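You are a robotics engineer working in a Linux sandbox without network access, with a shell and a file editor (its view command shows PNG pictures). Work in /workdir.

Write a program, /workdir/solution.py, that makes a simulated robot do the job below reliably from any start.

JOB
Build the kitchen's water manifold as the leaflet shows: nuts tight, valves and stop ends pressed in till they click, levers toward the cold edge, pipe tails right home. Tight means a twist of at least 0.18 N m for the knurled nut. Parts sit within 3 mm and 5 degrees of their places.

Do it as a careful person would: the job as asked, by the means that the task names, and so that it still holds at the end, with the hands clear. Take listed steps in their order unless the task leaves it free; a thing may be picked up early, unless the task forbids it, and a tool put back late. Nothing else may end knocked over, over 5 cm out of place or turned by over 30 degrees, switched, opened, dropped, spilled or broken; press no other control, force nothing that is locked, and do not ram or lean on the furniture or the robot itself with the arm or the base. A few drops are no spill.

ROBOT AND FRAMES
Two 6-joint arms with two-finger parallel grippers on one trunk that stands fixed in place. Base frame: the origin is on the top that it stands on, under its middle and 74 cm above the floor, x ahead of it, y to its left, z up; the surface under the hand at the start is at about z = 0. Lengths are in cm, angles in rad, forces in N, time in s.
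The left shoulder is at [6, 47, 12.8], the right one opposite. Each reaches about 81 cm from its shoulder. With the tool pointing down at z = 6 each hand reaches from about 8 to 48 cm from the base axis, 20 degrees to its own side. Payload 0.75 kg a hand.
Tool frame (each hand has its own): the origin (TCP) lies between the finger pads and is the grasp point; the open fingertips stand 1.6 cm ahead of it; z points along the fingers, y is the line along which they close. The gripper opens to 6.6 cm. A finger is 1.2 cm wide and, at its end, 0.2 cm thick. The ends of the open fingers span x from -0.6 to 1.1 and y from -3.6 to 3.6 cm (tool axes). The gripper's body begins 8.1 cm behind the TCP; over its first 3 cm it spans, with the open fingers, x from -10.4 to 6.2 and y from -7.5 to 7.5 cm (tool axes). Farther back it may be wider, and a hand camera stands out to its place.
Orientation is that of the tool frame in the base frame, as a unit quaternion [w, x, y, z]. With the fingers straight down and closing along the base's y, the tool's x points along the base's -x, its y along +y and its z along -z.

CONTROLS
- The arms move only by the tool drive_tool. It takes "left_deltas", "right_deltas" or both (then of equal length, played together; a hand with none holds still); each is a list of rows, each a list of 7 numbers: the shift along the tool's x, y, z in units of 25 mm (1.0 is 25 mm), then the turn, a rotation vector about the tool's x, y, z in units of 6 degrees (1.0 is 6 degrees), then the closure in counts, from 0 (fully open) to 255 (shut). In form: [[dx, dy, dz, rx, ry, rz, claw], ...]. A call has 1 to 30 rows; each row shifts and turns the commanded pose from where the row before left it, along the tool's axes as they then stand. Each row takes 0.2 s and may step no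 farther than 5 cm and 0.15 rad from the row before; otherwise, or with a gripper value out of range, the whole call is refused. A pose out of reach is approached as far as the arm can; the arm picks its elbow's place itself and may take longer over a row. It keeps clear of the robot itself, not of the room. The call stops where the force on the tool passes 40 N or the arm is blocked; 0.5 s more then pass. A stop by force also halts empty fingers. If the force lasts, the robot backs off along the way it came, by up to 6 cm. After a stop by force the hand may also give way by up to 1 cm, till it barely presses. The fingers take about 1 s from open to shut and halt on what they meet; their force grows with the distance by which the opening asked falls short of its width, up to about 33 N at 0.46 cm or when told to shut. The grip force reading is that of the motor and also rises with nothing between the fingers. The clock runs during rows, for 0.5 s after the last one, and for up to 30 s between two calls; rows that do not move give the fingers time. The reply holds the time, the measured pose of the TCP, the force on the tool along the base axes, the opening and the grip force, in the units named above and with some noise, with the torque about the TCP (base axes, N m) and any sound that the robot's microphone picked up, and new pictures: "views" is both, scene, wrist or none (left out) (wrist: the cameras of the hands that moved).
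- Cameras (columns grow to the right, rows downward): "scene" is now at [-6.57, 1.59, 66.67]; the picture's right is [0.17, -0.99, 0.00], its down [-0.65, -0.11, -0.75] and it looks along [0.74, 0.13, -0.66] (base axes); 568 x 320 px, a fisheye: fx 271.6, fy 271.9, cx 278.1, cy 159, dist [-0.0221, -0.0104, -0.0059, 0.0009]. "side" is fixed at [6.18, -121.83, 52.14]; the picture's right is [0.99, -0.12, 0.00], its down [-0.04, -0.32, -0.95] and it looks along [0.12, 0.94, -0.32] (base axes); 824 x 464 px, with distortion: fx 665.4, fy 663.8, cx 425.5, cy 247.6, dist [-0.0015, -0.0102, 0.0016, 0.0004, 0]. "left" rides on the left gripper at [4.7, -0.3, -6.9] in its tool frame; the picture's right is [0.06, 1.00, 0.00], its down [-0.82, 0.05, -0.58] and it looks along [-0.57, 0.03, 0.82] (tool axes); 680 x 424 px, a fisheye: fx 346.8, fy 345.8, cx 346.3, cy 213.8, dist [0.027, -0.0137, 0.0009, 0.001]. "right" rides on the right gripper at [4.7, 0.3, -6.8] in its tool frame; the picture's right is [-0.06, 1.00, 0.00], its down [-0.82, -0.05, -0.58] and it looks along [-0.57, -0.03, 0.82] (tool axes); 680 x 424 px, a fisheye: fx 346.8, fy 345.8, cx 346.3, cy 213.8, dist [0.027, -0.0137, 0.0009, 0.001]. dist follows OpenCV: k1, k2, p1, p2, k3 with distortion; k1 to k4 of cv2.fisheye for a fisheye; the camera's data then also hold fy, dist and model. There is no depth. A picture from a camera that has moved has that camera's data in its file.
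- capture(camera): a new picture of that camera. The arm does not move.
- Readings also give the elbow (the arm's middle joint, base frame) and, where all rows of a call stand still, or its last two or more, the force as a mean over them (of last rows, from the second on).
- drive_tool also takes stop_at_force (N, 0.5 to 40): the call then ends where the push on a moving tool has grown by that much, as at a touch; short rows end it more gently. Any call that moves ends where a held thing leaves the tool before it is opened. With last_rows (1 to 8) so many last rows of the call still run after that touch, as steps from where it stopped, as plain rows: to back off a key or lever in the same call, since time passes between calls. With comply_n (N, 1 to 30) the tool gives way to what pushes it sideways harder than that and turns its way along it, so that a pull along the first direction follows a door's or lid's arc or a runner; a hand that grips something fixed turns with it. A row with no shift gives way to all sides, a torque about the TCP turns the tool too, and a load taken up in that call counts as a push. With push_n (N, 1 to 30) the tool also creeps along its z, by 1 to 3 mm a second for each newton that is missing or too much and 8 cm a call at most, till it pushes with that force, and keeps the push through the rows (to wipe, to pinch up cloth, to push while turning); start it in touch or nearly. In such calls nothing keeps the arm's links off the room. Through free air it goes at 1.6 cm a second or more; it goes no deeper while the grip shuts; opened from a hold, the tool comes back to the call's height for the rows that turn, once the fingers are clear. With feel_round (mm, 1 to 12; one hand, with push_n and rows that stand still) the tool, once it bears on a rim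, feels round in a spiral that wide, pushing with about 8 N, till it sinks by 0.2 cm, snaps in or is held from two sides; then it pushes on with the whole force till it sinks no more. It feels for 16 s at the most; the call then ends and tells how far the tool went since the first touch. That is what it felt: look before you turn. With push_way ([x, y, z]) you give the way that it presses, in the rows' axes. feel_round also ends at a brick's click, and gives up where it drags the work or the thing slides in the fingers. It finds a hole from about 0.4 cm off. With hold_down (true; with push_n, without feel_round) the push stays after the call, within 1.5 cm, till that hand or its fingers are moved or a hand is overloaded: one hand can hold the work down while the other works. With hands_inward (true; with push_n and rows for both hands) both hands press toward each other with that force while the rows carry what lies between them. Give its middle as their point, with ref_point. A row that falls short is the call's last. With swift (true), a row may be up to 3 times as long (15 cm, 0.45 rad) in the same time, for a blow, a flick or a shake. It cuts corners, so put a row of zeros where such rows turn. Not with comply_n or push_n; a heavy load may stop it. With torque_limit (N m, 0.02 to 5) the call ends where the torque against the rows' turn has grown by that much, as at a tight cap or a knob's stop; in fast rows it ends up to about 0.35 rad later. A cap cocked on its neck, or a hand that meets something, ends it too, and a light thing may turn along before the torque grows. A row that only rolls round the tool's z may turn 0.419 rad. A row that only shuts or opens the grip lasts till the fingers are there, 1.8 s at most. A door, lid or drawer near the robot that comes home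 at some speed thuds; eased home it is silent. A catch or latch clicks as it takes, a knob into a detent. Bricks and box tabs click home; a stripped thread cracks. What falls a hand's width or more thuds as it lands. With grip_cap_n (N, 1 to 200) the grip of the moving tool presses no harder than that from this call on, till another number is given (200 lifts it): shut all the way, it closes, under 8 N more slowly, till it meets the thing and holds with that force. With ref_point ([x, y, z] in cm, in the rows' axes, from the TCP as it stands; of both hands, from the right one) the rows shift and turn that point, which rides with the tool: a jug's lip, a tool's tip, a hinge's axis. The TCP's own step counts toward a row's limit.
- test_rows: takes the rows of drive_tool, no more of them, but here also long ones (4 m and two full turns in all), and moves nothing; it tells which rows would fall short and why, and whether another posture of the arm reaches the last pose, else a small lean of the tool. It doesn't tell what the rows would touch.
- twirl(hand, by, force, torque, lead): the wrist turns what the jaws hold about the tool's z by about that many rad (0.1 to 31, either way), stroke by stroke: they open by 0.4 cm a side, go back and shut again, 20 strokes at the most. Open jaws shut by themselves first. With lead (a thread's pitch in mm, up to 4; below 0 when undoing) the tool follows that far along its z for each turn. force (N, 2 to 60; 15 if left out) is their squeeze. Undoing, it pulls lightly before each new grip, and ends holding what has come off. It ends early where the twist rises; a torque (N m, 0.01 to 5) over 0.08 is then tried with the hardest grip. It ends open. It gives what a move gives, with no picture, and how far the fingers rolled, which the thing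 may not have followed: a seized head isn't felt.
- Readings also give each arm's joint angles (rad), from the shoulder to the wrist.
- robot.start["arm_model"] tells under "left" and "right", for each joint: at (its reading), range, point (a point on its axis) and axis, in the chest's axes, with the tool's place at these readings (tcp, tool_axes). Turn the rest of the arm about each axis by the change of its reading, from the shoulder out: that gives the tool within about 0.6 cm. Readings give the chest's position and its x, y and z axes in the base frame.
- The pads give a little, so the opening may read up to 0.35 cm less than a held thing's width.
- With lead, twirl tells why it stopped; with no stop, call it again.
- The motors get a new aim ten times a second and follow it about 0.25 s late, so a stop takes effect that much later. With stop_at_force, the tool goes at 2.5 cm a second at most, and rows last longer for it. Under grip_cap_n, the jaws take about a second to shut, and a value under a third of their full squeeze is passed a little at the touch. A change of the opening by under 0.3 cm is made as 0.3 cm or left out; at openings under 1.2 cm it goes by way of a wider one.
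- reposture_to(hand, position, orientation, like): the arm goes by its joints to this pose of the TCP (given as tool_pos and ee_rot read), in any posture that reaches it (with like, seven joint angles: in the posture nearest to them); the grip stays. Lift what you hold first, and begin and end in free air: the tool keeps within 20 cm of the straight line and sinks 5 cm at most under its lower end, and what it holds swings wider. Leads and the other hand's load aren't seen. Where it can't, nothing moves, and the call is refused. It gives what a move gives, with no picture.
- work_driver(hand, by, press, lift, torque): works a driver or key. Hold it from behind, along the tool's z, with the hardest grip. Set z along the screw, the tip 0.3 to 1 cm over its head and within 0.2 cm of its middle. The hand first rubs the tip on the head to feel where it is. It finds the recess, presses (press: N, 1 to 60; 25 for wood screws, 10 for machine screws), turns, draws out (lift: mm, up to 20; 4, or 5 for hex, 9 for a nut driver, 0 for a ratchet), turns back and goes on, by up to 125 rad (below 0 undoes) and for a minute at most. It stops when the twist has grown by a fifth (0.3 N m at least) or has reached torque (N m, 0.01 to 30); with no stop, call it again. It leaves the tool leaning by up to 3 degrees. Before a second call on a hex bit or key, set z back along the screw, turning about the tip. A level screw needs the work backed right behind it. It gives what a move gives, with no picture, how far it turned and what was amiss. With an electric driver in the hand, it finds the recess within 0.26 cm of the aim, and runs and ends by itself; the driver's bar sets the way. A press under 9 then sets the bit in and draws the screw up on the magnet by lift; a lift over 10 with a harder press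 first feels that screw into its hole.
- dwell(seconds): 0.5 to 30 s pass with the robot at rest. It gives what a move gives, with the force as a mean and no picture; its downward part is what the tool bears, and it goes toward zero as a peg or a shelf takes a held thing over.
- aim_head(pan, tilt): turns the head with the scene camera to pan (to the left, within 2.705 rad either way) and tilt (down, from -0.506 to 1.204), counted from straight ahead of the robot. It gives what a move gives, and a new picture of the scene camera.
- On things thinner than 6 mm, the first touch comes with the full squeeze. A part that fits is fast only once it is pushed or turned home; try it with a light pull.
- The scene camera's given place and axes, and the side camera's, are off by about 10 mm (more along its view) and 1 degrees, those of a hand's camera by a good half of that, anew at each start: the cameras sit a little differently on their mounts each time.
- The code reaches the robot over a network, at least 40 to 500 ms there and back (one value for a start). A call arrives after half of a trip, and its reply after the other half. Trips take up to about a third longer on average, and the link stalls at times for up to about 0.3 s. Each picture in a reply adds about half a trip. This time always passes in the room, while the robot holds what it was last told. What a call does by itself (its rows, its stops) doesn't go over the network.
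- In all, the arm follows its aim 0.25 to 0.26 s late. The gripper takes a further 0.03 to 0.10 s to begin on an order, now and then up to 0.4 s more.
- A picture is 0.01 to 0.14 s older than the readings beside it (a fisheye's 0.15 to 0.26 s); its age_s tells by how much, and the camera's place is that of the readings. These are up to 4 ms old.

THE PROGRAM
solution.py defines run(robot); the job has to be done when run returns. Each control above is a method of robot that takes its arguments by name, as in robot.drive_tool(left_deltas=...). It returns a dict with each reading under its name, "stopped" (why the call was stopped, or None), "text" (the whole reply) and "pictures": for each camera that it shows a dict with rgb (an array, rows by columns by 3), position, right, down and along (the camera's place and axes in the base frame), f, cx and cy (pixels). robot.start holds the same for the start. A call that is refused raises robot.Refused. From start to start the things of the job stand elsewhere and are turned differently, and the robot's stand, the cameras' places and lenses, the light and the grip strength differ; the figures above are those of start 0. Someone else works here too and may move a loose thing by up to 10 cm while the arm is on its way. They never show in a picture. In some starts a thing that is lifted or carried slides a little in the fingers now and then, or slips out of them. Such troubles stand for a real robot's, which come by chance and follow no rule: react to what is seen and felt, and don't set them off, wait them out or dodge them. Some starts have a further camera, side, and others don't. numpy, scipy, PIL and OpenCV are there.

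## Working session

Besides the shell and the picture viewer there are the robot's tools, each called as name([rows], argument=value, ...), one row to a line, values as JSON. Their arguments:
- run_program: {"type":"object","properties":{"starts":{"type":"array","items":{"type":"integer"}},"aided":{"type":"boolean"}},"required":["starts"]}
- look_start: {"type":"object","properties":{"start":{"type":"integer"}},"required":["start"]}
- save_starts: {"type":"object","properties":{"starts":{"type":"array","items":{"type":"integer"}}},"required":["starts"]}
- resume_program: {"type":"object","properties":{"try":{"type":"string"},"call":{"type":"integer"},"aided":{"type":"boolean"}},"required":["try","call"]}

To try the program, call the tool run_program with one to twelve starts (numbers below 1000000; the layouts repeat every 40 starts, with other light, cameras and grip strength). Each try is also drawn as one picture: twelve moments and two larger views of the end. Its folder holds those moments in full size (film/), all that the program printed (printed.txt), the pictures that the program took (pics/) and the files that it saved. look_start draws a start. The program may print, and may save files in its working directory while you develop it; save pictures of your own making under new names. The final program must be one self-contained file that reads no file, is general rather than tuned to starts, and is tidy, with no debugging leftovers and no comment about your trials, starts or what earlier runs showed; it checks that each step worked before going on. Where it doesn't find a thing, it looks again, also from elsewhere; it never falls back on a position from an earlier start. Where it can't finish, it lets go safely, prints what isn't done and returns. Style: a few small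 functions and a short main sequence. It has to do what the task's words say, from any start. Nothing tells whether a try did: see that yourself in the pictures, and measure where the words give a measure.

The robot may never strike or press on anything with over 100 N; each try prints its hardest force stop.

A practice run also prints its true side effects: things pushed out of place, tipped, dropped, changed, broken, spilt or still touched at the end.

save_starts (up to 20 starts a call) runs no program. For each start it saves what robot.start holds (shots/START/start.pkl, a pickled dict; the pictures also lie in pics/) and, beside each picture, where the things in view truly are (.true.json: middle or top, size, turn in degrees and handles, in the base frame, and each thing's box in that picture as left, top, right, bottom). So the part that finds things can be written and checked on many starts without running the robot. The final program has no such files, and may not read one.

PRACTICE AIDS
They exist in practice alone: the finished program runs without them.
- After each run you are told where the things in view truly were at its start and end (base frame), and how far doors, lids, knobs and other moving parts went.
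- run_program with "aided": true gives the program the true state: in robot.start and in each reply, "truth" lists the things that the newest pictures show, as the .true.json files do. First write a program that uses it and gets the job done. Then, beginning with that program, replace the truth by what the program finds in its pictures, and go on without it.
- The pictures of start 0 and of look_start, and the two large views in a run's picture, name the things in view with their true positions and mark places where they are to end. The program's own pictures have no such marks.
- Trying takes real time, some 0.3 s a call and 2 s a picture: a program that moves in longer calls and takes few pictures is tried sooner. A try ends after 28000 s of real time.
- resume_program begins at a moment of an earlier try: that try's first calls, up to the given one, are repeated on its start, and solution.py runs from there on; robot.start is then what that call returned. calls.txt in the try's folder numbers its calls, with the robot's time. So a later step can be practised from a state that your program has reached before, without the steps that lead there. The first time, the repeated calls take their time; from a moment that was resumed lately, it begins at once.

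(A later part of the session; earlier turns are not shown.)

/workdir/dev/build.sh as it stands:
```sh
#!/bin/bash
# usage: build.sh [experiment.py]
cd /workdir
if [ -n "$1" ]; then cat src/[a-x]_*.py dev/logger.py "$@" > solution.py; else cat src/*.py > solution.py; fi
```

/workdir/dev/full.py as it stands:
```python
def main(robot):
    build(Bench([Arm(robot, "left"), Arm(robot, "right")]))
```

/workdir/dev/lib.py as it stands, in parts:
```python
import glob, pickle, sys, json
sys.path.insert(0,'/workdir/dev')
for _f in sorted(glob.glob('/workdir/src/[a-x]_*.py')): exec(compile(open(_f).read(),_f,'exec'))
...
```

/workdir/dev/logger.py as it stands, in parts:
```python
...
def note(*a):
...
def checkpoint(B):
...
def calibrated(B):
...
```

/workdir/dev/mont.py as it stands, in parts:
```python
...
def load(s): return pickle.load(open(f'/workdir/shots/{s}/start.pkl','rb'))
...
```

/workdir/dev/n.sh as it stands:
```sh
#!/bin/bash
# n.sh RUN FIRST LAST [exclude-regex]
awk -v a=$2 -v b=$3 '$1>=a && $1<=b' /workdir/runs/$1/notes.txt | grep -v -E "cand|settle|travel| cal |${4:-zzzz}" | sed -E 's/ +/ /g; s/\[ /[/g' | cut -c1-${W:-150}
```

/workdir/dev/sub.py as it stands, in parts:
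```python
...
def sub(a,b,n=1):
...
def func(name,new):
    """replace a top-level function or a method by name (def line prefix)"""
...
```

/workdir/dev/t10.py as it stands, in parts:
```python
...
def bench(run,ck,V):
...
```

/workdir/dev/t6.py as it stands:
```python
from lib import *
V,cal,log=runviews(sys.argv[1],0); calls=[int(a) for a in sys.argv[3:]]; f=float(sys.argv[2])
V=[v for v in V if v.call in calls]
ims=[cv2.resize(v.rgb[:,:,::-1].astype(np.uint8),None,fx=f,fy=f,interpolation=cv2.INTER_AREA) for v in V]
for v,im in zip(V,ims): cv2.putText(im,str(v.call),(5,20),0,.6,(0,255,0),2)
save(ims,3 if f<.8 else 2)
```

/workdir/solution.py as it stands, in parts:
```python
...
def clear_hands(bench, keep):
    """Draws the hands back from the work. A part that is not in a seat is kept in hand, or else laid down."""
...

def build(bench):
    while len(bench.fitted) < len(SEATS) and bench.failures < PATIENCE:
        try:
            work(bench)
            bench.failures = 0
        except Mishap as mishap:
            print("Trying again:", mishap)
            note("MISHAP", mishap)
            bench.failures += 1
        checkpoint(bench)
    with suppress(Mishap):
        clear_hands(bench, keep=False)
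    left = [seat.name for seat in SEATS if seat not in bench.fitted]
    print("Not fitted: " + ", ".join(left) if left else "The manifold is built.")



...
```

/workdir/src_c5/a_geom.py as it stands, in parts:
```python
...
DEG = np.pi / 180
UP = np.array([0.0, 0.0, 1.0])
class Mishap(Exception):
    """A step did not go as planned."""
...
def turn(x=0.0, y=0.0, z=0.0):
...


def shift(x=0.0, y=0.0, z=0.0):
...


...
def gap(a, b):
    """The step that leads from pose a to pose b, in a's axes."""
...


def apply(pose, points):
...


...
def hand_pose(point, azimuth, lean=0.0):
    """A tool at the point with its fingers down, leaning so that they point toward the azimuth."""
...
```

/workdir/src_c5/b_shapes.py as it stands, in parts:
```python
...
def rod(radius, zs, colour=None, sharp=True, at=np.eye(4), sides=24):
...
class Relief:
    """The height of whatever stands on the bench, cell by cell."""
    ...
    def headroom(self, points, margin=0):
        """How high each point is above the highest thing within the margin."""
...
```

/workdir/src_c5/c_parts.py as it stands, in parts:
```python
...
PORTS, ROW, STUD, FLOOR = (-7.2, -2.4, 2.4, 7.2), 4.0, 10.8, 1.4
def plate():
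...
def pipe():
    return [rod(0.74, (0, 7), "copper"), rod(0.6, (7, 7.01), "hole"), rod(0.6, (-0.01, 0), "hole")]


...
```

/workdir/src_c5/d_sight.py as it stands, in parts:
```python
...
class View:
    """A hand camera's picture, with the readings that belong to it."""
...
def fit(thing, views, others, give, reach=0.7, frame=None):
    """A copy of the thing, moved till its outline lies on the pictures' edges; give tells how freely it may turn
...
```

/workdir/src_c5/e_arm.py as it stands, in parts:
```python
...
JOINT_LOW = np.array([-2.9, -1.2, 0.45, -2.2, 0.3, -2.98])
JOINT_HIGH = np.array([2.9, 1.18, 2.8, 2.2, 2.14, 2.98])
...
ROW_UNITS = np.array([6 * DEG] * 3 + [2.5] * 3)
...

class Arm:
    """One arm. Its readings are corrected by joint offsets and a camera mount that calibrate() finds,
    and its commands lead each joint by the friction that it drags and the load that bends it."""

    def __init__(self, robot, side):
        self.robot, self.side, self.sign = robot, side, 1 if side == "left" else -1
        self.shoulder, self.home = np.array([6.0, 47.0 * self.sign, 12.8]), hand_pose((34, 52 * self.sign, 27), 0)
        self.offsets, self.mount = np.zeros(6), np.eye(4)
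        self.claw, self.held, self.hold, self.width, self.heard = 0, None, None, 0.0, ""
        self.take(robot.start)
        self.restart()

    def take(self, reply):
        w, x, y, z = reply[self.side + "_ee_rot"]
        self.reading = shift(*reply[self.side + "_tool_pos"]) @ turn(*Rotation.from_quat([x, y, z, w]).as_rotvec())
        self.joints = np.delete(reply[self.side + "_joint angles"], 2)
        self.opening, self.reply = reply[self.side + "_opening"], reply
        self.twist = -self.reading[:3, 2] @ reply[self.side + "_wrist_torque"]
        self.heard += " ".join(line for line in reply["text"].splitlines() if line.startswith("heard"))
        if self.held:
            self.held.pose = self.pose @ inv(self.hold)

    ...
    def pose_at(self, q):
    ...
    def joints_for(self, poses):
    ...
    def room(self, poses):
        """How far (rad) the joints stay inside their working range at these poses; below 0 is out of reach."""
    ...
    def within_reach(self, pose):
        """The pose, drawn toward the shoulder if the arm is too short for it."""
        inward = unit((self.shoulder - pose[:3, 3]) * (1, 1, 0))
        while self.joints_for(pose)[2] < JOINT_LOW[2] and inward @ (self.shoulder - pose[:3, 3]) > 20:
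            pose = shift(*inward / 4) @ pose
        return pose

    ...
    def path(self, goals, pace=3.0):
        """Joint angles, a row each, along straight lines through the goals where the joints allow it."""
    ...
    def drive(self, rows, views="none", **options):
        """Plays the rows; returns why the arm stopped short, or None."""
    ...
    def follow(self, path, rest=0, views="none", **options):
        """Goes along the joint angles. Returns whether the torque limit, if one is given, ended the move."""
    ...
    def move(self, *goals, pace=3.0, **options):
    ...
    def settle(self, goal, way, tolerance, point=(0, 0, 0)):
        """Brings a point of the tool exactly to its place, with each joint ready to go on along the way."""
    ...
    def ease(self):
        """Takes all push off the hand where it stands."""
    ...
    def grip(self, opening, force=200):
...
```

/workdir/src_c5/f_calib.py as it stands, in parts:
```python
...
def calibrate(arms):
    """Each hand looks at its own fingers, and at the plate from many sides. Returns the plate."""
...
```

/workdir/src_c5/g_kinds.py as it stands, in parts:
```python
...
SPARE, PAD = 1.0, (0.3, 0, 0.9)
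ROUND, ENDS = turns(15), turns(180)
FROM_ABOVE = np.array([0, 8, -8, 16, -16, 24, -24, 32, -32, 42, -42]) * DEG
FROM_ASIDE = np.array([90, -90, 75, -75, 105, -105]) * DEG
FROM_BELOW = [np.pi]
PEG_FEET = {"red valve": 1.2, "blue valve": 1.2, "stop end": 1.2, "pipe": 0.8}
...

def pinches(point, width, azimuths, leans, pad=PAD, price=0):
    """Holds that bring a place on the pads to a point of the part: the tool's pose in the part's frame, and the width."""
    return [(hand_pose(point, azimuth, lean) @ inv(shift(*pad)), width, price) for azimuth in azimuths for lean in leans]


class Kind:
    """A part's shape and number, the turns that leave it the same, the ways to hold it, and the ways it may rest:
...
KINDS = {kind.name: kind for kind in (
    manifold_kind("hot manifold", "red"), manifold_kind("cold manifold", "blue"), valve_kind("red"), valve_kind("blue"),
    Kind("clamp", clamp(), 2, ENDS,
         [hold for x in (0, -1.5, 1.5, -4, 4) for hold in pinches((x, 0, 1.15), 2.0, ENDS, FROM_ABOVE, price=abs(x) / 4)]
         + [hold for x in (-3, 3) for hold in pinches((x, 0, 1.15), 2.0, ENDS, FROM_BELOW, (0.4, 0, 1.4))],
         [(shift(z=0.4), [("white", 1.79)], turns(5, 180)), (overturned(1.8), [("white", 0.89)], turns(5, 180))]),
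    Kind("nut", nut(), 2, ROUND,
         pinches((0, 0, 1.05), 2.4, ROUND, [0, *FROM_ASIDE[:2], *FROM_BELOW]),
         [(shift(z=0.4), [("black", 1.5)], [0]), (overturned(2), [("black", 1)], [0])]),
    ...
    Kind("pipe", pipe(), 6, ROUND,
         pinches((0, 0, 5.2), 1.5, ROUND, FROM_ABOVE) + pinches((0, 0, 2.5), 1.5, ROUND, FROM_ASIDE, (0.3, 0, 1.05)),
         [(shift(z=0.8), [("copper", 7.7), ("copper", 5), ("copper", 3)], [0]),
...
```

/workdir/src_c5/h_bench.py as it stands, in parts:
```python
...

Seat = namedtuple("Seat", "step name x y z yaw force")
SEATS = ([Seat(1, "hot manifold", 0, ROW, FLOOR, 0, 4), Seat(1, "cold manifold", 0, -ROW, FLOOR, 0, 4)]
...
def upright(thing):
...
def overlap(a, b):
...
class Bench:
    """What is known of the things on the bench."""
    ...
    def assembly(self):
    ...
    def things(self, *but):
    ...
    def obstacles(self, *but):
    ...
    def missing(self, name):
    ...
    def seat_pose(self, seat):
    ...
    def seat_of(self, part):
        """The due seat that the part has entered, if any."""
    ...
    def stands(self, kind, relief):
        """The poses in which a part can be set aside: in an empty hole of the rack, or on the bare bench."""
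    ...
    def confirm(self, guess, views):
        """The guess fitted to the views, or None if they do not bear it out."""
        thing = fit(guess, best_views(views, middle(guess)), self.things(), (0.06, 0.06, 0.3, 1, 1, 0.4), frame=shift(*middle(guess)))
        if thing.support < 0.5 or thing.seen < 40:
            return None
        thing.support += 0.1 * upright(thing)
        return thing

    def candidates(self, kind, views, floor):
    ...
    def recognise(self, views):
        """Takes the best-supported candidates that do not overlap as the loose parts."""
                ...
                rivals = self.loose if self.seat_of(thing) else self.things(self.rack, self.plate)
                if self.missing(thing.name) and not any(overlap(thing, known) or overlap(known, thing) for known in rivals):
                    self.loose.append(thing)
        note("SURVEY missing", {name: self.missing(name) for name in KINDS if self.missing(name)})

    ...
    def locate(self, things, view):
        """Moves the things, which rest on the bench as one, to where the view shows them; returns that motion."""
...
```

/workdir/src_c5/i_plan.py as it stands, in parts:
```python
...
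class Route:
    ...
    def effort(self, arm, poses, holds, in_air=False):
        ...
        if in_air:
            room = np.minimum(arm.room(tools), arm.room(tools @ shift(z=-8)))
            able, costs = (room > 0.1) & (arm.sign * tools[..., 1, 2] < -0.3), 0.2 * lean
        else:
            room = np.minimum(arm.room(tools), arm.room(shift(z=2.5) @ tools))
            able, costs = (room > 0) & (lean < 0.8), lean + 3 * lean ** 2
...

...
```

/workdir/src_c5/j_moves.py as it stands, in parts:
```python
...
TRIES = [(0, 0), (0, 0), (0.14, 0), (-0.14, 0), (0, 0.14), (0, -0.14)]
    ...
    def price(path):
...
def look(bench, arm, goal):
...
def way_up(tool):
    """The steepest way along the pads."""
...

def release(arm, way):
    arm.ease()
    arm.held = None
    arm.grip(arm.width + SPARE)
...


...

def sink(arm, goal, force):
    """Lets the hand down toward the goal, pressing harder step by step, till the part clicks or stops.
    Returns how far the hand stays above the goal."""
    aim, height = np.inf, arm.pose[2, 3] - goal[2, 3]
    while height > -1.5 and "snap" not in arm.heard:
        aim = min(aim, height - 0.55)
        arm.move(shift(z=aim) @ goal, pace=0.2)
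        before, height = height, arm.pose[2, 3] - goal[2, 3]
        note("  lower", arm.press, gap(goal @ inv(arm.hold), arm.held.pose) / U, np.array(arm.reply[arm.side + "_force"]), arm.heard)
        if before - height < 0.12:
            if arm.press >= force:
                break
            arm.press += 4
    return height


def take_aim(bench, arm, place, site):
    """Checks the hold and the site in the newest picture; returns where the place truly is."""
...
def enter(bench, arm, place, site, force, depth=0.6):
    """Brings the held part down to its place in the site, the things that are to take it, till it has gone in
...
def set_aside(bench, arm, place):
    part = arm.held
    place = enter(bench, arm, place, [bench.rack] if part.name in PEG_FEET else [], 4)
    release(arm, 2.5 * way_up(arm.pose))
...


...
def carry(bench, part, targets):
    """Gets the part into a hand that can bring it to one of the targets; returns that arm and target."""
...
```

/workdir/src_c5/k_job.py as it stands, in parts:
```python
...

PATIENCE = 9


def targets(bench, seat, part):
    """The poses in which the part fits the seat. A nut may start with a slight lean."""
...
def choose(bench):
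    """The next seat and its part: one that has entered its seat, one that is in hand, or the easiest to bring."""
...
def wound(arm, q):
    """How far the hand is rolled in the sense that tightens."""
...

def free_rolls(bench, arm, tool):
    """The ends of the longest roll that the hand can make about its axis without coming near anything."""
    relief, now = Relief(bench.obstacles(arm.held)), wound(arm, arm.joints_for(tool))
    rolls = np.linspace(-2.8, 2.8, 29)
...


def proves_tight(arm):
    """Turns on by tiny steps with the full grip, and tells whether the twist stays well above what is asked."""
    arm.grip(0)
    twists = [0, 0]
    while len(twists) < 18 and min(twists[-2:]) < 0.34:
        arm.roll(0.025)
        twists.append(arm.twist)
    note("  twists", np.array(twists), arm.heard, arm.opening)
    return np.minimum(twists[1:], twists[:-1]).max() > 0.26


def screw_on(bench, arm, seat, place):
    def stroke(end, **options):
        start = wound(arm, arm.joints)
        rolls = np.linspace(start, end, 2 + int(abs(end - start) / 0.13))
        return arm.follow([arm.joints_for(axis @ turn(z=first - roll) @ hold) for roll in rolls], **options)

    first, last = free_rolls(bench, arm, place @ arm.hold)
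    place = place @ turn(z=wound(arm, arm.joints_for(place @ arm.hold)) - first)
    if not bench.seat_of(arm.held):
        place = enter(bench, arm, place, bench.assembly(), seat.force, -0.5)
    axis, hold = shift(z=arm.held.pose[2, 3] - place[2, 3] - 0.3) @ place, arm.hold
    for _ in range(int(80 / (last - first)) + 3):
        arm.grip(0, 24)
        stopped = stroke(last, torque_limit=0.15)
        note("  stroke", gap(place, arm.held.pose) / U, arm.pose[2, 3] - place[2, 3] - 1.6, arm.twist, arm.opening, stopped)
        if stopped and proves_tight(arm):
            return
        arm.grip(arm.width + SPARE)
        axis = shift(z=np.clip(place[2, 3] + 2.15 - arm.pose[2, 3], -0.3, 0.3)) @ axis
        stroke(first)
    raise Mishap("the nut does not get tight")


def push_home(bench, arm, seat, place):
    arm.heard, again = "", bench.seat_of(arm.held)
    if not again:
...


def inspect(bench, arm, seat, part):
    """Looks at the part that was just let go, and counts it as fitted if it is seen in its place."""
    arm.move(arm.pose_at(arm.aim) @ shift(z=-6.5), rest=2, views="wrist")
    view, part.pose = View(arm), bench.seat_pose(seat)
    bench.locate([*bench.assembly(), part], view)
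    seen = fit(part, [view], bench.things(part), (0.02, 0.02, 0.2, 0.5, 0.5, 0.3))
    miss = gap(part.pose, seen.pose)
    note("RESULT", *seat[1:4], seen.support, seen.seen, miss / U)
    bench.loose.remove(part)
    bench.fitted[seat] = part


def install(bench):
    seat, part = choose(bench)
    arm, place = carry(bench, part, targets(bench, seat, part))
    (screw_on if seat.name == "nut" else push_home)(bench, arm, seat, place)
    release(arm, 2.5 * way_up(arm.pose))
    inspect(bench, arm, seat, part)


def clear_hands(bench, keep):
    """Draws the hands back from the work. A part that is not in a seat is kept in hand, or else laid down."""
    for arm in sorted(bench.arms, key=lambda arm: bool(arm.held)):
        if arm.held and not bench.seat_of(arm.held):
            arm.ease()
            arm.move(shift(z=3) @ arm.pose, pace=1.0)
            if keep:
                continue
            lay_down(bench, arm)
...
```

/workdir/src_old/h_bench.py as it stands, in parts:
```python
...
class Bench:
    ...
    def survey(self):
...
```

```bash
cd /workdir; cat > /tmp/p.py <<'E'
import sys; sys.path.insert(0,'/workdir/dev')
from sub import *
sub('''[rod(0.74, (0, 7), "copper"), rod(0.6, (7, 7.01), "hole"), rod(0.6, (-0.01, 0), "hole")]''','''[rod(0.755, (0, 7), "copper"), rod(0.65, (7, 7.01), "hole"), rod(0.65, (-0.01, 0), "hole")]''')
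# arm
sub('''class Arm:
''','''def lower_limits(load):
    """The joints' lower limits. With a manifold the elbow has to stay well bent, or its friction reads as a blow."""
    return JOINT_LOW + (0, 0, 0.4 * bool(load and "manifold" in load.name), 0, 0, 0)


class Arm:
''')
func('room','''    def room(self, poses, load=None):
        """How far (rad) the joints stay inside their working range at these poses; below 0 is out of reach."""
        q = self.joints_for(poses)
        return np.minimum(q - lower_limits(load), JOINT_HIGH - q).min(-1)
''')
sub('while self.joints_for(pose)[2] < JOINT_LOW[2] and','while self.joints_for(pose)[2] < lower_limits(self.held)[2] and')
sub('self.width, self.heard = 0, None, None, 0.0, ""','self.width, self.clicked = 0, None, None, 0.0, False')
sub('''        self.heard += " ".join(line for line in reply["text"].splitlines() if line.startswith("heard"))
''','''        self.force = norm(reply[self.side + "_force"])
        self.clicked |= any(line.startswith("heard") and "snap" in line for line in reply["text"].splitlines())
''')
func('roll','''    def wound(self, q):
        """How far the hand is rolled in the sense that tightens."""
        return -self.sign * q[5]

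    def wind(self, angle, **options):
        """Rolls the hand about its own axis to this angle, the other joints staying as they are."""
        end = np.r_[self.aim[:5], -self.sign * angle]
        return self.follow(np.linspace(self.aim, end, 2 + int(norm(end - self.aim) / 0.13))[1:], **options)

    def nudge(self, angle):
        """Turns the command a little about the hand's axis."""
        self.command = self.command @ turn(z=angle)
        self.drive([(0, 0, 0, 0, 0, angle / ROW_UNITS[0])])
''')
func('ease','''    def bear(self, force):
        """Presses straight down with this force, and no other, from where the hand stands."""
        self.aim, self.lead, self.press = self.joints, np.zeros(6), force
        self.follow([self.aim], rest=1)
''')
sub('''def release(arm, way):
    arm.ease()''','''def release(arm, way):
    arm.bear(0)''')
sub('''            arm.ease()
            arm.move(shift(z=3)''','''            arm.bear(0)
            arm.move(shift(z=3)''')
sub('arm.room(tools), arm.room(tools @ shift(z=-8)))','arm.room(tools, self.part), arm.room(tools @ shift(z=-8), self.part))')
sub('arm.room(tools), arm.room(shift(z=2.5) @ tools))','arm.room(tools, self.part), arm.room(shift(z=2.5) @ tools, self.part))')
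# kinds
func('pinches','''def pinches(point, width, azimuths, leans, pad=PAD, price=0):
    """Holds that bring a place on the pads to a point of the part: the tool's pose in the part's frame, the width
    and a price. Leaning back costs extra, as the part then hides its seat from the camera."""
    return [(hand_pose(point, azimuth, lean) @ inv(shift(*pad)), width, price + 0.6 * (-1 < lean < -0.2))
            for azimuth in azimuths for lean in leans]
''')
sub('pinches((0, 0, 1.05), 2.4, ROUND, [0, *FROM_ASIDE[:2], *FROM_BELOW]),','pinches((0, 0, 1.05), 2.4, ROUND, [0, *FROM_ASIDE[:2], *FROM_BELOW], (0.2, 0, 0.95)),')
sub('pinches((0, 0, 5.2), 1.5, ROUND, FROM_ABOVE) + pinches((0, 0, 2.5), 1.5, ROUND, FROM_ASIDE, (0.3, 0, 1.05)),','''pinches((0, 0, 5.2), 1.5, ROUND, FROM_ABOVE[FROM_ABOVE > -0.2])
         + pinches((0, 0, 2.5), 1.5, ROUND, FROM_ASIDE, (0.3, 0, 1.05)),''')
# seats
s=open('/workdir/src/h_bench.py').read()
a=s.index('Seat = namedtuple'); b=s.index('AREA = ')
s=s[:a]+'''# A seat's place is given on the plate. A part that is let down into it with the force may stop this much short.
Seat = namedtuple("Seat", "step name x y z yaw force short")
SEATS = ([Seat(1, name, 0, y, FLOOR, 0, 4, 0.5) for name, y in (("hot manifold", ROW), ("cold manifold", -ROW))]
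         + [Seat(2, "clamp", x, 0, 3.1, np.pi / 2, 4, 0.5) for x in (-STUD, STUD)]
         + [Seat(3, "nut", x, 0, 4.5, 0, 4, 1.4) for x in (-STUD, STUD)]
         + [Seat(4, name, x, y, 4.28, 0, 12, 1) for name, y in (("red valve", ROW), ("blue valve", -ROW)) for x in PORTS[:3]]
         + [Seat(5, "stop end", PORTS[3], y, 4.28, 0, 12, 1) for y in (ROW, -ROW)]
         + [Seat(6, "pipe", x, y, 8.3, 0, 4, 1) for y in (ROW, -ROW) for x in PORTS[:3]])

'''+s[b:]
open('/workdir/src/h_bench.py','w').write(s)
sub('''        thing.support += 0.1 * upright(thing)
''','''        thing.support += 0.1 * upright(thing)
        thing.pose = shift(z=max(0, -apply(thing.pose, KINDS[thing.name].points)[:, 2].min())) @ thing.pose
''')
sub('''                if self.missing(thing.name) and not any(overlap(thing, known) or overlap(known, thing) for known in rivals):
                    self.loose.append(thing)''','''                if (self.missing(thing.name) and not any(overlap(thing, known) or overlap(known, thing) for known in rivals)
                        and self.confirm(thing, views)):
                    self.loose.append(thing)''')
# moves
func('sink','''def sink(arm, goal, force):
    """Lets the hand down toward the goal, pressing harder step by step, till it stops. Returns its height above the goal."""
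    aim, height = np.inf, arm.pose[2, 3] - goal[2, 3]
    while height > -0.8:
        aim = min(aim, height - 0.55)
        arm.move(shift(z=aim) @ goal, pace=0.2)
        before, height = height, arm.pose[2, 3] - goal[2, 3]
        note("  lower", arm.press, gap(goal @ inv(arm.hold), arm.held.pose) / U if arm.held else gap(goal, arm.pose) / U, np.array(arm.reply[arm.side + "_force"]), "snap" * arm.clicked)
        if before - height < 0.12:
            if arm.press >= force:
                break
            arm.press += 4
    return height
''')
func('enter','''def enter(bench, arm, place, site, force, short):
    """Brings the held part down to its place in the site, the things that are to take it, till it is at most
    this much short of it. It aims anew whenever it lands on a rim. Returns the true place."""
    entry = max(0, -Relief(bench.obstacles(arm.held)).headroom(apply(place, KINDS[arm.held.name].points), 0.45).min())
    look(bench, arm, shift(z=entry + 1) @ place @ arm.hold @ shift(-1.5, 0, -3.5))
    place = take_aim(bench, arm, place, site)
    arm.move(shift(z=entry + 2.7) @ place @ arm.hold, pace=1.5)
    for offset in TRIES:
        arm.move(shift(z=entry + 0.8) @ place @ arm.hold, pace=0.6, rest=1, views="wrist")
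        place = take_aim(bench, arm, place, site)
        goal = shift(*offset) @ place @ arm.hold
        arm.settle(shift(z=entry + 0.7) @ goal, UP, 0.08, inv(arm.hold)[:3, 3])
        if -0.8 < sink(arm, goal, force) < short:
            return shift(*offset) @ place
        arm.bear(0)
        arm.move(shift(z=max(1.5, goal[2, 3] + entry + 0.8 - arm.pose[2, 3])) @ arm.pose, pace=0.6)
    raise Mishap(f"the {arm.held.name} does not go in")
''')
sub('[bench.rack] if part.name in PEG_FEET else [], 4)','[bench.rack] if part.name in PEG_FEET else [], 4, 0.7)')
# job
func('wound','')
sub('Relief(bench.obstacles(arm.held)), wound(arm, arm.joints_for(tool))','Relief(bench.obstacles(arm.held)), arm.wound(arm.joints_for(tool))')
func('proves_tight','''def proves_tight(arm):
    """Turns on by tiny steps, and tells whether the twist stays well above what is asked."""
    twists = [0, 0]
    while len(twists) < 18 and min(twists[-2:]) < 0.34:
        arm.nudge(0.025)
        twists.append(arm.twist)
    note("  twists", np.array(twists), arm.opening)
    return np.minimum(twists[1:], twists[:-1]).max() > 0.26
''')
func('screw_on','''def screw_on(bench, arm, seat, place):
    """Sets the held nut on its stud and turns it, stroke by stroke, till it is tight."""
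    def post(angle):
        tool = place @ hand_pose((0, 0, NUT_POST), 0)
        return tool @ turn(z=angle - arm.wound(arm.joints_for(tool))) @ shift(-0.1)

    first, last = free_rolls(bench, arm, place @ arm.hold)
    if not bench.seat_of(arm.held):
        place = place @ turn(z=arm.wound(arm.joints_for(place @ arm.hold)) - first)
        place = enter(bench, arm, place, bench.assembly(), seat.force, seat.short)
    for _ in range(int(80 / (last - first)) + 3):
        stopped = arm.wind(last, torque_limit=0.12)
        note("  stroke", gap(post(last), arm.pose) / U, arm.twist, arm.opening, stopped)
        if (stopped or arm.twist > 0.17) and proves_tight(arm):
            return
        arm.bear(0)
        arm.grip(arm.width + SPARE)
        if norm((arm.pose - post(arm.wound(arm.joints)))[:3, 3]) > 0.2:
            arm.settle(post(arm.wound(arm.joints)), UP, 0.12)
            arm.bear(0)
        arm.wind(first)
        note("  back", gap(post(first), arm.pose) / U)
        arm.grip(0)
    raise Mishap("the nut does not get tight")
''')
func('push_home','''def put_in(bench, arm, seat, place):
    """Lets the held part down into its seat, or sets it right if it has entered that already."""
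    if bench.seat_of(arm.held):
        sink(arm, place @ arm.hold, seat.force)
    else:
        enter(bench, arm, place, bench.assembly(), seat.force, seat.short)


def press_home(bench, arm, seat, part):
    """Presses on the part's rim with both fingertips, harder step by step, till it clicks or the push is full."""
    tool, top = arm.pose_at(arm.aim), apply(bench.seat_pose(seat), (0, 0, part.high[2]))
    tip = np.array([0.4 - np.clip(6 * tool[2, 0], -0.45, 0.45), 0, 1.6])
    goal = shift(*(top - apply(tool, tip))) @ tool
    arm.grip(1.2 if seat.name == "pipe" else 1.7)
    arm.settle(shift(z=apply(part.pose, (0, 0, part.high[2]))[2] - top[2] + 0.8) @ goal, UP, 0.12, tip)
    sink(arm, goal, 0)
    with suppress(Mishap):
        while not arm.clicked and arm.force < 35 and arm.press < 44 and arm.pose[2, 3] > goal[2, 3] - 0.8:
            arm.bear(max(16, arm.press + 4))
            note("  poke", arm.press, (arm.pose - goal)[:3, 3], np.array(arm.reply[arm.side + "_force"]), arm.clicked)
    arm.bear(0)
    arm.move(shift(z=2.5) @ goal, pace=1.0)
    arm.grip(part.high[0] * 2 + SPARE)
    part.pose = bench.seat_pose(seat)
''')
func('inspect','''def inspect(bench, arm, seat, part):
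    """Draws the hand back and looks at the part in its seat. Tells whether it sits exactly in its place."""
    arm.move(arm.pose_at(arm.aim) @ shift(z=-6.5), rest=2, views="wrist")
    view, place = View(arm), bench.seat_pose(seat)
    part.pose = shift(z=np.clip(part.pose[2, 3] - place[2, 3], 0, 1)) @ place
    bench.locate([*bench.assembly(), part], view)
    seen = fit(part, [view], bench.things(part), (0.02, 0.02, 0.2, 0.5, 0.5, 0.3))
    miss = gap(bench.seat_pose(seat), seen.pose)
    note("RESULT", *seat[1:4], seen.support, seen.seen, miss / U)
    if seen.support < 0.35 or not bench.seat_of(seen):
        raise Mishap(f"the {part.name} is not in its seat")
    part.pose = seen.pose
    return abs(miss[5]) < 0.5 and (abs(miss[2]) < 3.5 * DEG or len(KINDS[part.name].symmetry) > 2)
''')
func('install','''def install(bench):
    seat, part = choose(bench)
    arm, place = carry(bench, part, targets(bench, seat, part))
    (screw_on if seat.name == "nut" else put_in)(bench, arm, seat, place)
    release(arm, 2.5 * way_up(arm.pose))
    home = inspect(bench, arm, seat, part)
    if seat.step >= PUSH_FITS and not clicked(bench):
        press_home(bench, arm, seat, part)
        home = inspect(bench, arm, seat, part) and (clicked(bench) or seat.name == "pipe")
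    if not home:
        raise Mishap(f"the {part.name} is not home")
    bench.loose.remove(part)
    bench.fitted[seat] = part
    for arm in bench.arms:
        arm.clicked = False
''')
sub('''PATIENCE = 9
''','''PATIENCE, PUSH_FITS, NUT_POST = 9, 4, 2.3


def clicked(bench):
    return any(arm.clicked for arm in bench.arms)
''')
E
python3 /tmp/p.py; grep -n "heard\|ease()" src/*.py; cat > dev/e16.py <<'E'
def main(robot):
    B=Bench([Arm(robot, "left"), Arm(robot, "right")])
    B.plate=calibrate(B.arms); calibrated(B); survey(B); checkpoint(B)
    valves=[t for t in B.loose if 'valve' in t.name and upright(t)]
    for v in valves[:2]:
        part=[t for t in B.loose if t.name=='pipe' and t.pose[2,3]<2][0]
        pose=v.pose@shift(z=4.02)
        seat=Seat(6,'pipe',0,0,0,0,4,1); B.seat_pose=lambda s: v.pose@shift(z=4.02); 
        arm,place=carry(B,part,pose@KINDS['pipe'].symmetry)
        enter(B,arm,place,[v],4,1)
        release(arm,2.5*way_up(arm.pose))
        arm.move(arm.pose_at(arm.aim) @ shift(z=-6.5), rest=2, views="wrist")
        note('TRUTH',[(t['name'],t.get('middle')) for t in robot.truth or [] if 'pipe' in t['name'] or 'valve' in t['name']])
        press_home(B,arm,seat,part)
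        arm.move(arm.pose_at(arm.aim) @ shift(z=-6.5), rest=2, views="wrist")
        note('TRUTH',[(t['name'],t.get('middle')) for t in robot.truth or [] if 'pipe' in t['name'] or 'valve' in t['name']])
        arm.clicked=False
E
dev/build.sh dev/e16.py; python3 -c "import json;print(json.load(open('shots/6/pics/000_scene.true.json')))" | cut -c1-400
```

```text
src/e_arm.py:37:        self.clicked |= any(line.startswith("heard") and "snap" in line for line in reply["text"].splitlines())
src/k_job.py:51:    note("  twists", np.array(twists), arm.heard, arm.opening)
src/k_job.py:79:    arm.heard, again = "", bench.seat_of(arm.held)
src/k_job.py:83:    if "snap" not in arm.heard and (height > 0.5 or seat.step in (4, 5) and not again):
{'time_s': 0.0, 'things': [{'name': 'manifold wall plate', 'centre': [28.6, 7.0, 2.7], 'size': [27.0, 17.0, 5.4], 'yaw': 7.0, 'tilt': 0, 'foot_top_z': [0.0, 5.4], 'box': [215, 222, 290, 317]}, {'name': 'hot manifold', 'centre': [32.5, 35.1, 3.4], 'size': [27.3, 2.6, 4.3], 'yaw': -90.0, 'tilt': 0, 'foot_top_z': [1.2, 5.5], 'box': [134, 234, 201, 256]}, {'name': 'cold manifold', 'centre': [25.7, 35.Traceback (most recent call last):
  File "/tmp/p.py", line 118, in <module>
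    func('wound','')
    ~~~~^^^^^^^^^^^^
  File "/workdir/dev/sub.py", line 13, in func
    assert len(hits)==1,(name,len(hits))
           ^^^^^^^^^^^^
AssertionError: ('wound', 2)
```

```bash
cd /workdir; python3 - <<'E'
s=open('/workdir/src/k_job.py').read()
a=s.index('def wound('); b=s.index('def free_rolls')
open('/workdir/src/k_job.py','w').write(s[:a]+s[b:])
p=open('/tmp/p.py').read()
p=p[:p.index("sub('''[rod(0.74")]+p[p.index("sub('Relief(bench.obstacles(arm.held)), wound"):]
exec(p)
E
grep -n "heard\|ease()" src/*.py; sed -i "s/t.get('middle')/t['foot_top_z']/" dev/e16.py; dev/build.sh dev/e16.py; python3 -m pyflakes solution.py 2>/dev/null | head
```

```text
src/e_arm.py:37:        self.clicked |= any(line.startswith("heard") and "snap" in line for line in reply["text"].splitlines())
```

run_program(starts=[6], aided=true)

```text
start 6: the program ran to its end; ended at 305 s after 90 calls; force stops 0; side effects: wm tail2 is still touched; picture: runs/025_start6/film.png
truly, at the start (base frame, cm): manifold wall plate middle [28.6, 7.0, 2.7], turned 7.0 degrees; hot manifold middle [32.5, 35.1, 3.4], turned -90.0 degrees; cold manifold middle [25.7, 35.1, 3.4], turned -90.0 degrees; pipe tail middle [31.5, -32.9, 4.3], turned 180.0 degrees; pipe tail middle [31.5, -38.3, 4.3], turned 180.0 degrees; pipe tail middle [37.9, -16.7, 4.3], turned 180.0 degrees; pipe tail middle [37.9, -22.1, 4.3], turned 180.0 degrees; pipe tail middle [37.9, -27.5, 4.3], turned 180.0 degrees; pipe tail middle [37.9, -32.9, 4.3], turned 180.0 degrees; bridge clamp middle [39.5, 41.1, 1.5], turned -90.0 degrees; bridge clamp middle [47.2, 49.4, 0.7], turned 113.0 degrees; red stem valve middle [24.5, -16.7, 4.2], turned -90.0 degrees; red stem valve middle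 [24.5, -22.1, 4.2], turned -90.0 degrees; red stem valve middle [24.5, -27.5, 4.2], turned -90.0 degrees; stop end middle [25.1, -32.9, 2.7], turned 180.0 degrees; blue stem valve middle [21.9, -45.4, 1.1], turned -94.0 degrees
truly, at the end (base frame, cm): manifold wall plate middle [28.6, 7.0, 2.7], turned 7.0 degrees; hot manifold middle [32.5, 35.1, 3.4], turned -90.0 degrees; cold manifold middle [25.7, 35.1, 3.4], turned -90.0 degrees; pipe tail middle [31.5, -32.9, 4.3], turned 180.0 degrees; pipe tail middle [31.5, -38.3, 4.3], turned 180.0 degrees; pipe tail middle [24.4, -22.9, 12.7], turned 151.0 degrees; pipe tail middle [37.9, -22.1, 4.3], turned 180.0 degrees; pipe tail middle [37.9, -27.5, 4.3], turned 180.0 degrees; pipe tail middle [37.9, -32.9, 4.3], turned 180.0 degrees; bridge clamp middle [39.5, 41.1, 1.5], turned -90.0 degrees; bridge clamp middle [47.2, 49.4, 0.7], turned 113.0 degrees; red stem valve middle [24.5, -16.7, 4.2], turned -90.0 degrees; red stem valve middle [23.7, -22.9, 4.4], turned -86.0 degrees; red stem valve middle [24.5, -27.5, 4.2], turned -90.0 degrees; stop end middle [25.1, -32.9, 2.7], turned 180.0 degrees; blue stem valve middle [21.9, -45.4, 1.1], turned -94.0 degrees
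Traceback (most recent call last):
  File "solution.py", line 1513, in run
    try: main(robot)
         ~~~~^^^^^^^
  File "solution.py", line 1543, in main
    enter(B,arm,place,[v],4,1)
    ~~~~~^^^^^^^^^^^^^^^^^^^^^
  File "solution.py", line 1268, in enter
    place = take_aim(bench, arm, place, site)
  File "solution.py", line 1255, in take_aim
    raise Mishap(f"the {arm.held.name} has slid in the fingers")
<run_path>.Mishap: the pipe has slid in the fingers

calls 90 cpu 63
```

```bash
cd /workdir; W=130 dev/n.sh 025_start6 60 100; python3 dev/t6.py 025_start6 0.66 70 71 72 73 74 75 76 77 78 79 80 81 82 83 84 85 86 87 88 89 90
```

```text
60 SURVEY missing {}
60 checkpoint 0 t=220 cpu=57
60 plan pipe 0.01 right lean 0.34 [25.77 -21.94 5.08] False
63 spot pipe 0.65 44 [0.14 -0.02 6.03 0.05 -0.1 -0.03]
69 gripped 1.35 [-0.05 -0.01 -0.39 0.14 0.04 -0.08] [-0.35 0.1 -0.18 0.12 0. -0.02]
72 held 0.68 99 [0.27 -0.35 0.01 0.01 -0.02 -0.05]
72 locate red valve 0.83 49 [-0.02 -0.03 -0.6 0.08 0.05 0.07]
74 held 0.78 101 [0.01 0.28 -0.03 0.02 0.02 -0.04]
74 locate red valve 0.83 78 [0.01 -0.03 -0.49 0.01 -0.04 0.07]
78 lower 0.0 [0.03 0.17 0.25 -0.13 0. 1.89] [-0.4 -0.6 9.6] 
79 lower 0.0 [0.76 -0.4 0.26 0.12 0.31 1.73] [3.3 3.2 16.3] 
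80 lower 0.0 [0.81 -0.5 0.26 0.17 0.36 1.62] [2.8 3.6 16.4] 
81 lower 4.0 [0.96 -0.57 0.26 0.2 0.41 1.41] [2. 2.1 16.8] 
82 lower 4.0 [0.27 -0.1 0.26 0.07 0.21 1.02] [2.4 3.5 15.9] 
83 lower 4.0 [0.66 -0.44 0.26 0.16 0.37 0.78] [5.8 4.7 19.5] 
84 lower 4.0 [0.66 -0.44 0.26 0.17 0.3 0.61] [3.6 2.7 18.8] 
85 lower 4.0 [0.42 -0.17 0.27 0.06 0.22 0.18] [3.2 1.4 16. ] 
86 lower 4.0 [-0.03 0.02 0.27 -0.01 0.14 -0.38] [2.3 2.2 12.8] 
87 lower 4.0 [-0.26 0.3 0.27 -0.13 0.02 -1.02] [0.8 0.9 13.8] 
90 held 0.59 102 [0.71 51.72 -1.03 0.11 0.06 -0.22]
90 CRASH Traceback (most recent call last):
```

View /workdir/out/a.png

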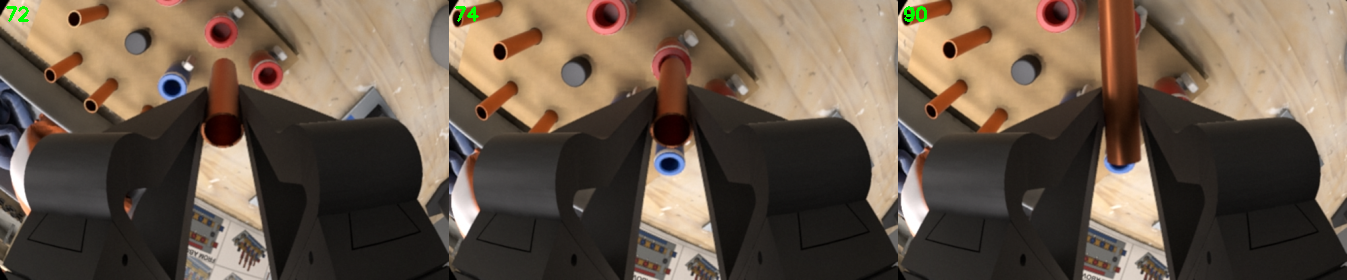

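```bash
cd /workdir; cat > /tmp/p.py <<'E'
import sys; sys.path.insert(0,'/workdir/dev')
from sub import *
sub('''    """Lets the hand down toward the goal, pressing harder step by step, till it stops. Returns its height above the goal."""
    aim, height = np.inf, arm.pose[2, 3] - goal[2, 3]
    while height > -0.8:''','''    """Lets the hand down toward the goal, pressing harder step by step, till it stops or is pushed aside.
    Returns its height above the goal."""
    aim, height = np.inf, arm.pose[2, 3] - goal[2, 3]
    while height > -0.8:''')
sub('''        if before - height < 0.12:
            if arm.press >= force:
                break
            arm.press += 4
''','''        stalled = before - height < 0.12
        if stalled and arm.press >= force or norm((arm.pose - goal)[:2, 3]) > 0.4:
            break
        arm.press += 4 * stalled
''')
sub('''pinches((0, 0, 5.2), 1.5, ROUND, FROM_ABOVE[FROM_ABOVE > -0.2])
''','''[hold for z in (4.3, 5.2) for hold in pinches((0, 0, z), 1.5, ROUND, FROM_ABOVE[FROM_ABOVE > -0.2], price=z / 3 - 1.4)]
''')
sub('''    arm.move(shift(z=2.5) @ goal, pace=1.0)
    arm.grip(part''','''    arm.move(shift(z=1.2) @ goal, pace=0.6)
    arm.grip(part''')
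sub('''        arm.grip(0)
    raise Mishap("the nut does not get tight")''','''        arm.grip(0)
        arm.move(shift(z=-0.25) @ arm.pose)
    raise Mishap("the nut does not get tight")''')
sub('''        except Mishap as mishap:
            print("Trying again:", mishap)''','''        except (Mishap, refused) as mishap:
            print("Trying again:", str(mishap)[:60])''')
sub('''def build(bench):
''','''def build(bench):
    refused = bench.arms[0].robot.Refused
''')
sub('''    with suppress(Mishap):
        clear_hands(bench, keep=False)''','''    with suppress(Mishap, refused):
        clear_hands(bench, keep=False)''')
E
python3 /tmp/p.py; dev/build.sh dev/full.py; python3 -c "
import ast;ast.parse(open('solution.py').read())"
```

```text
(no output)
```

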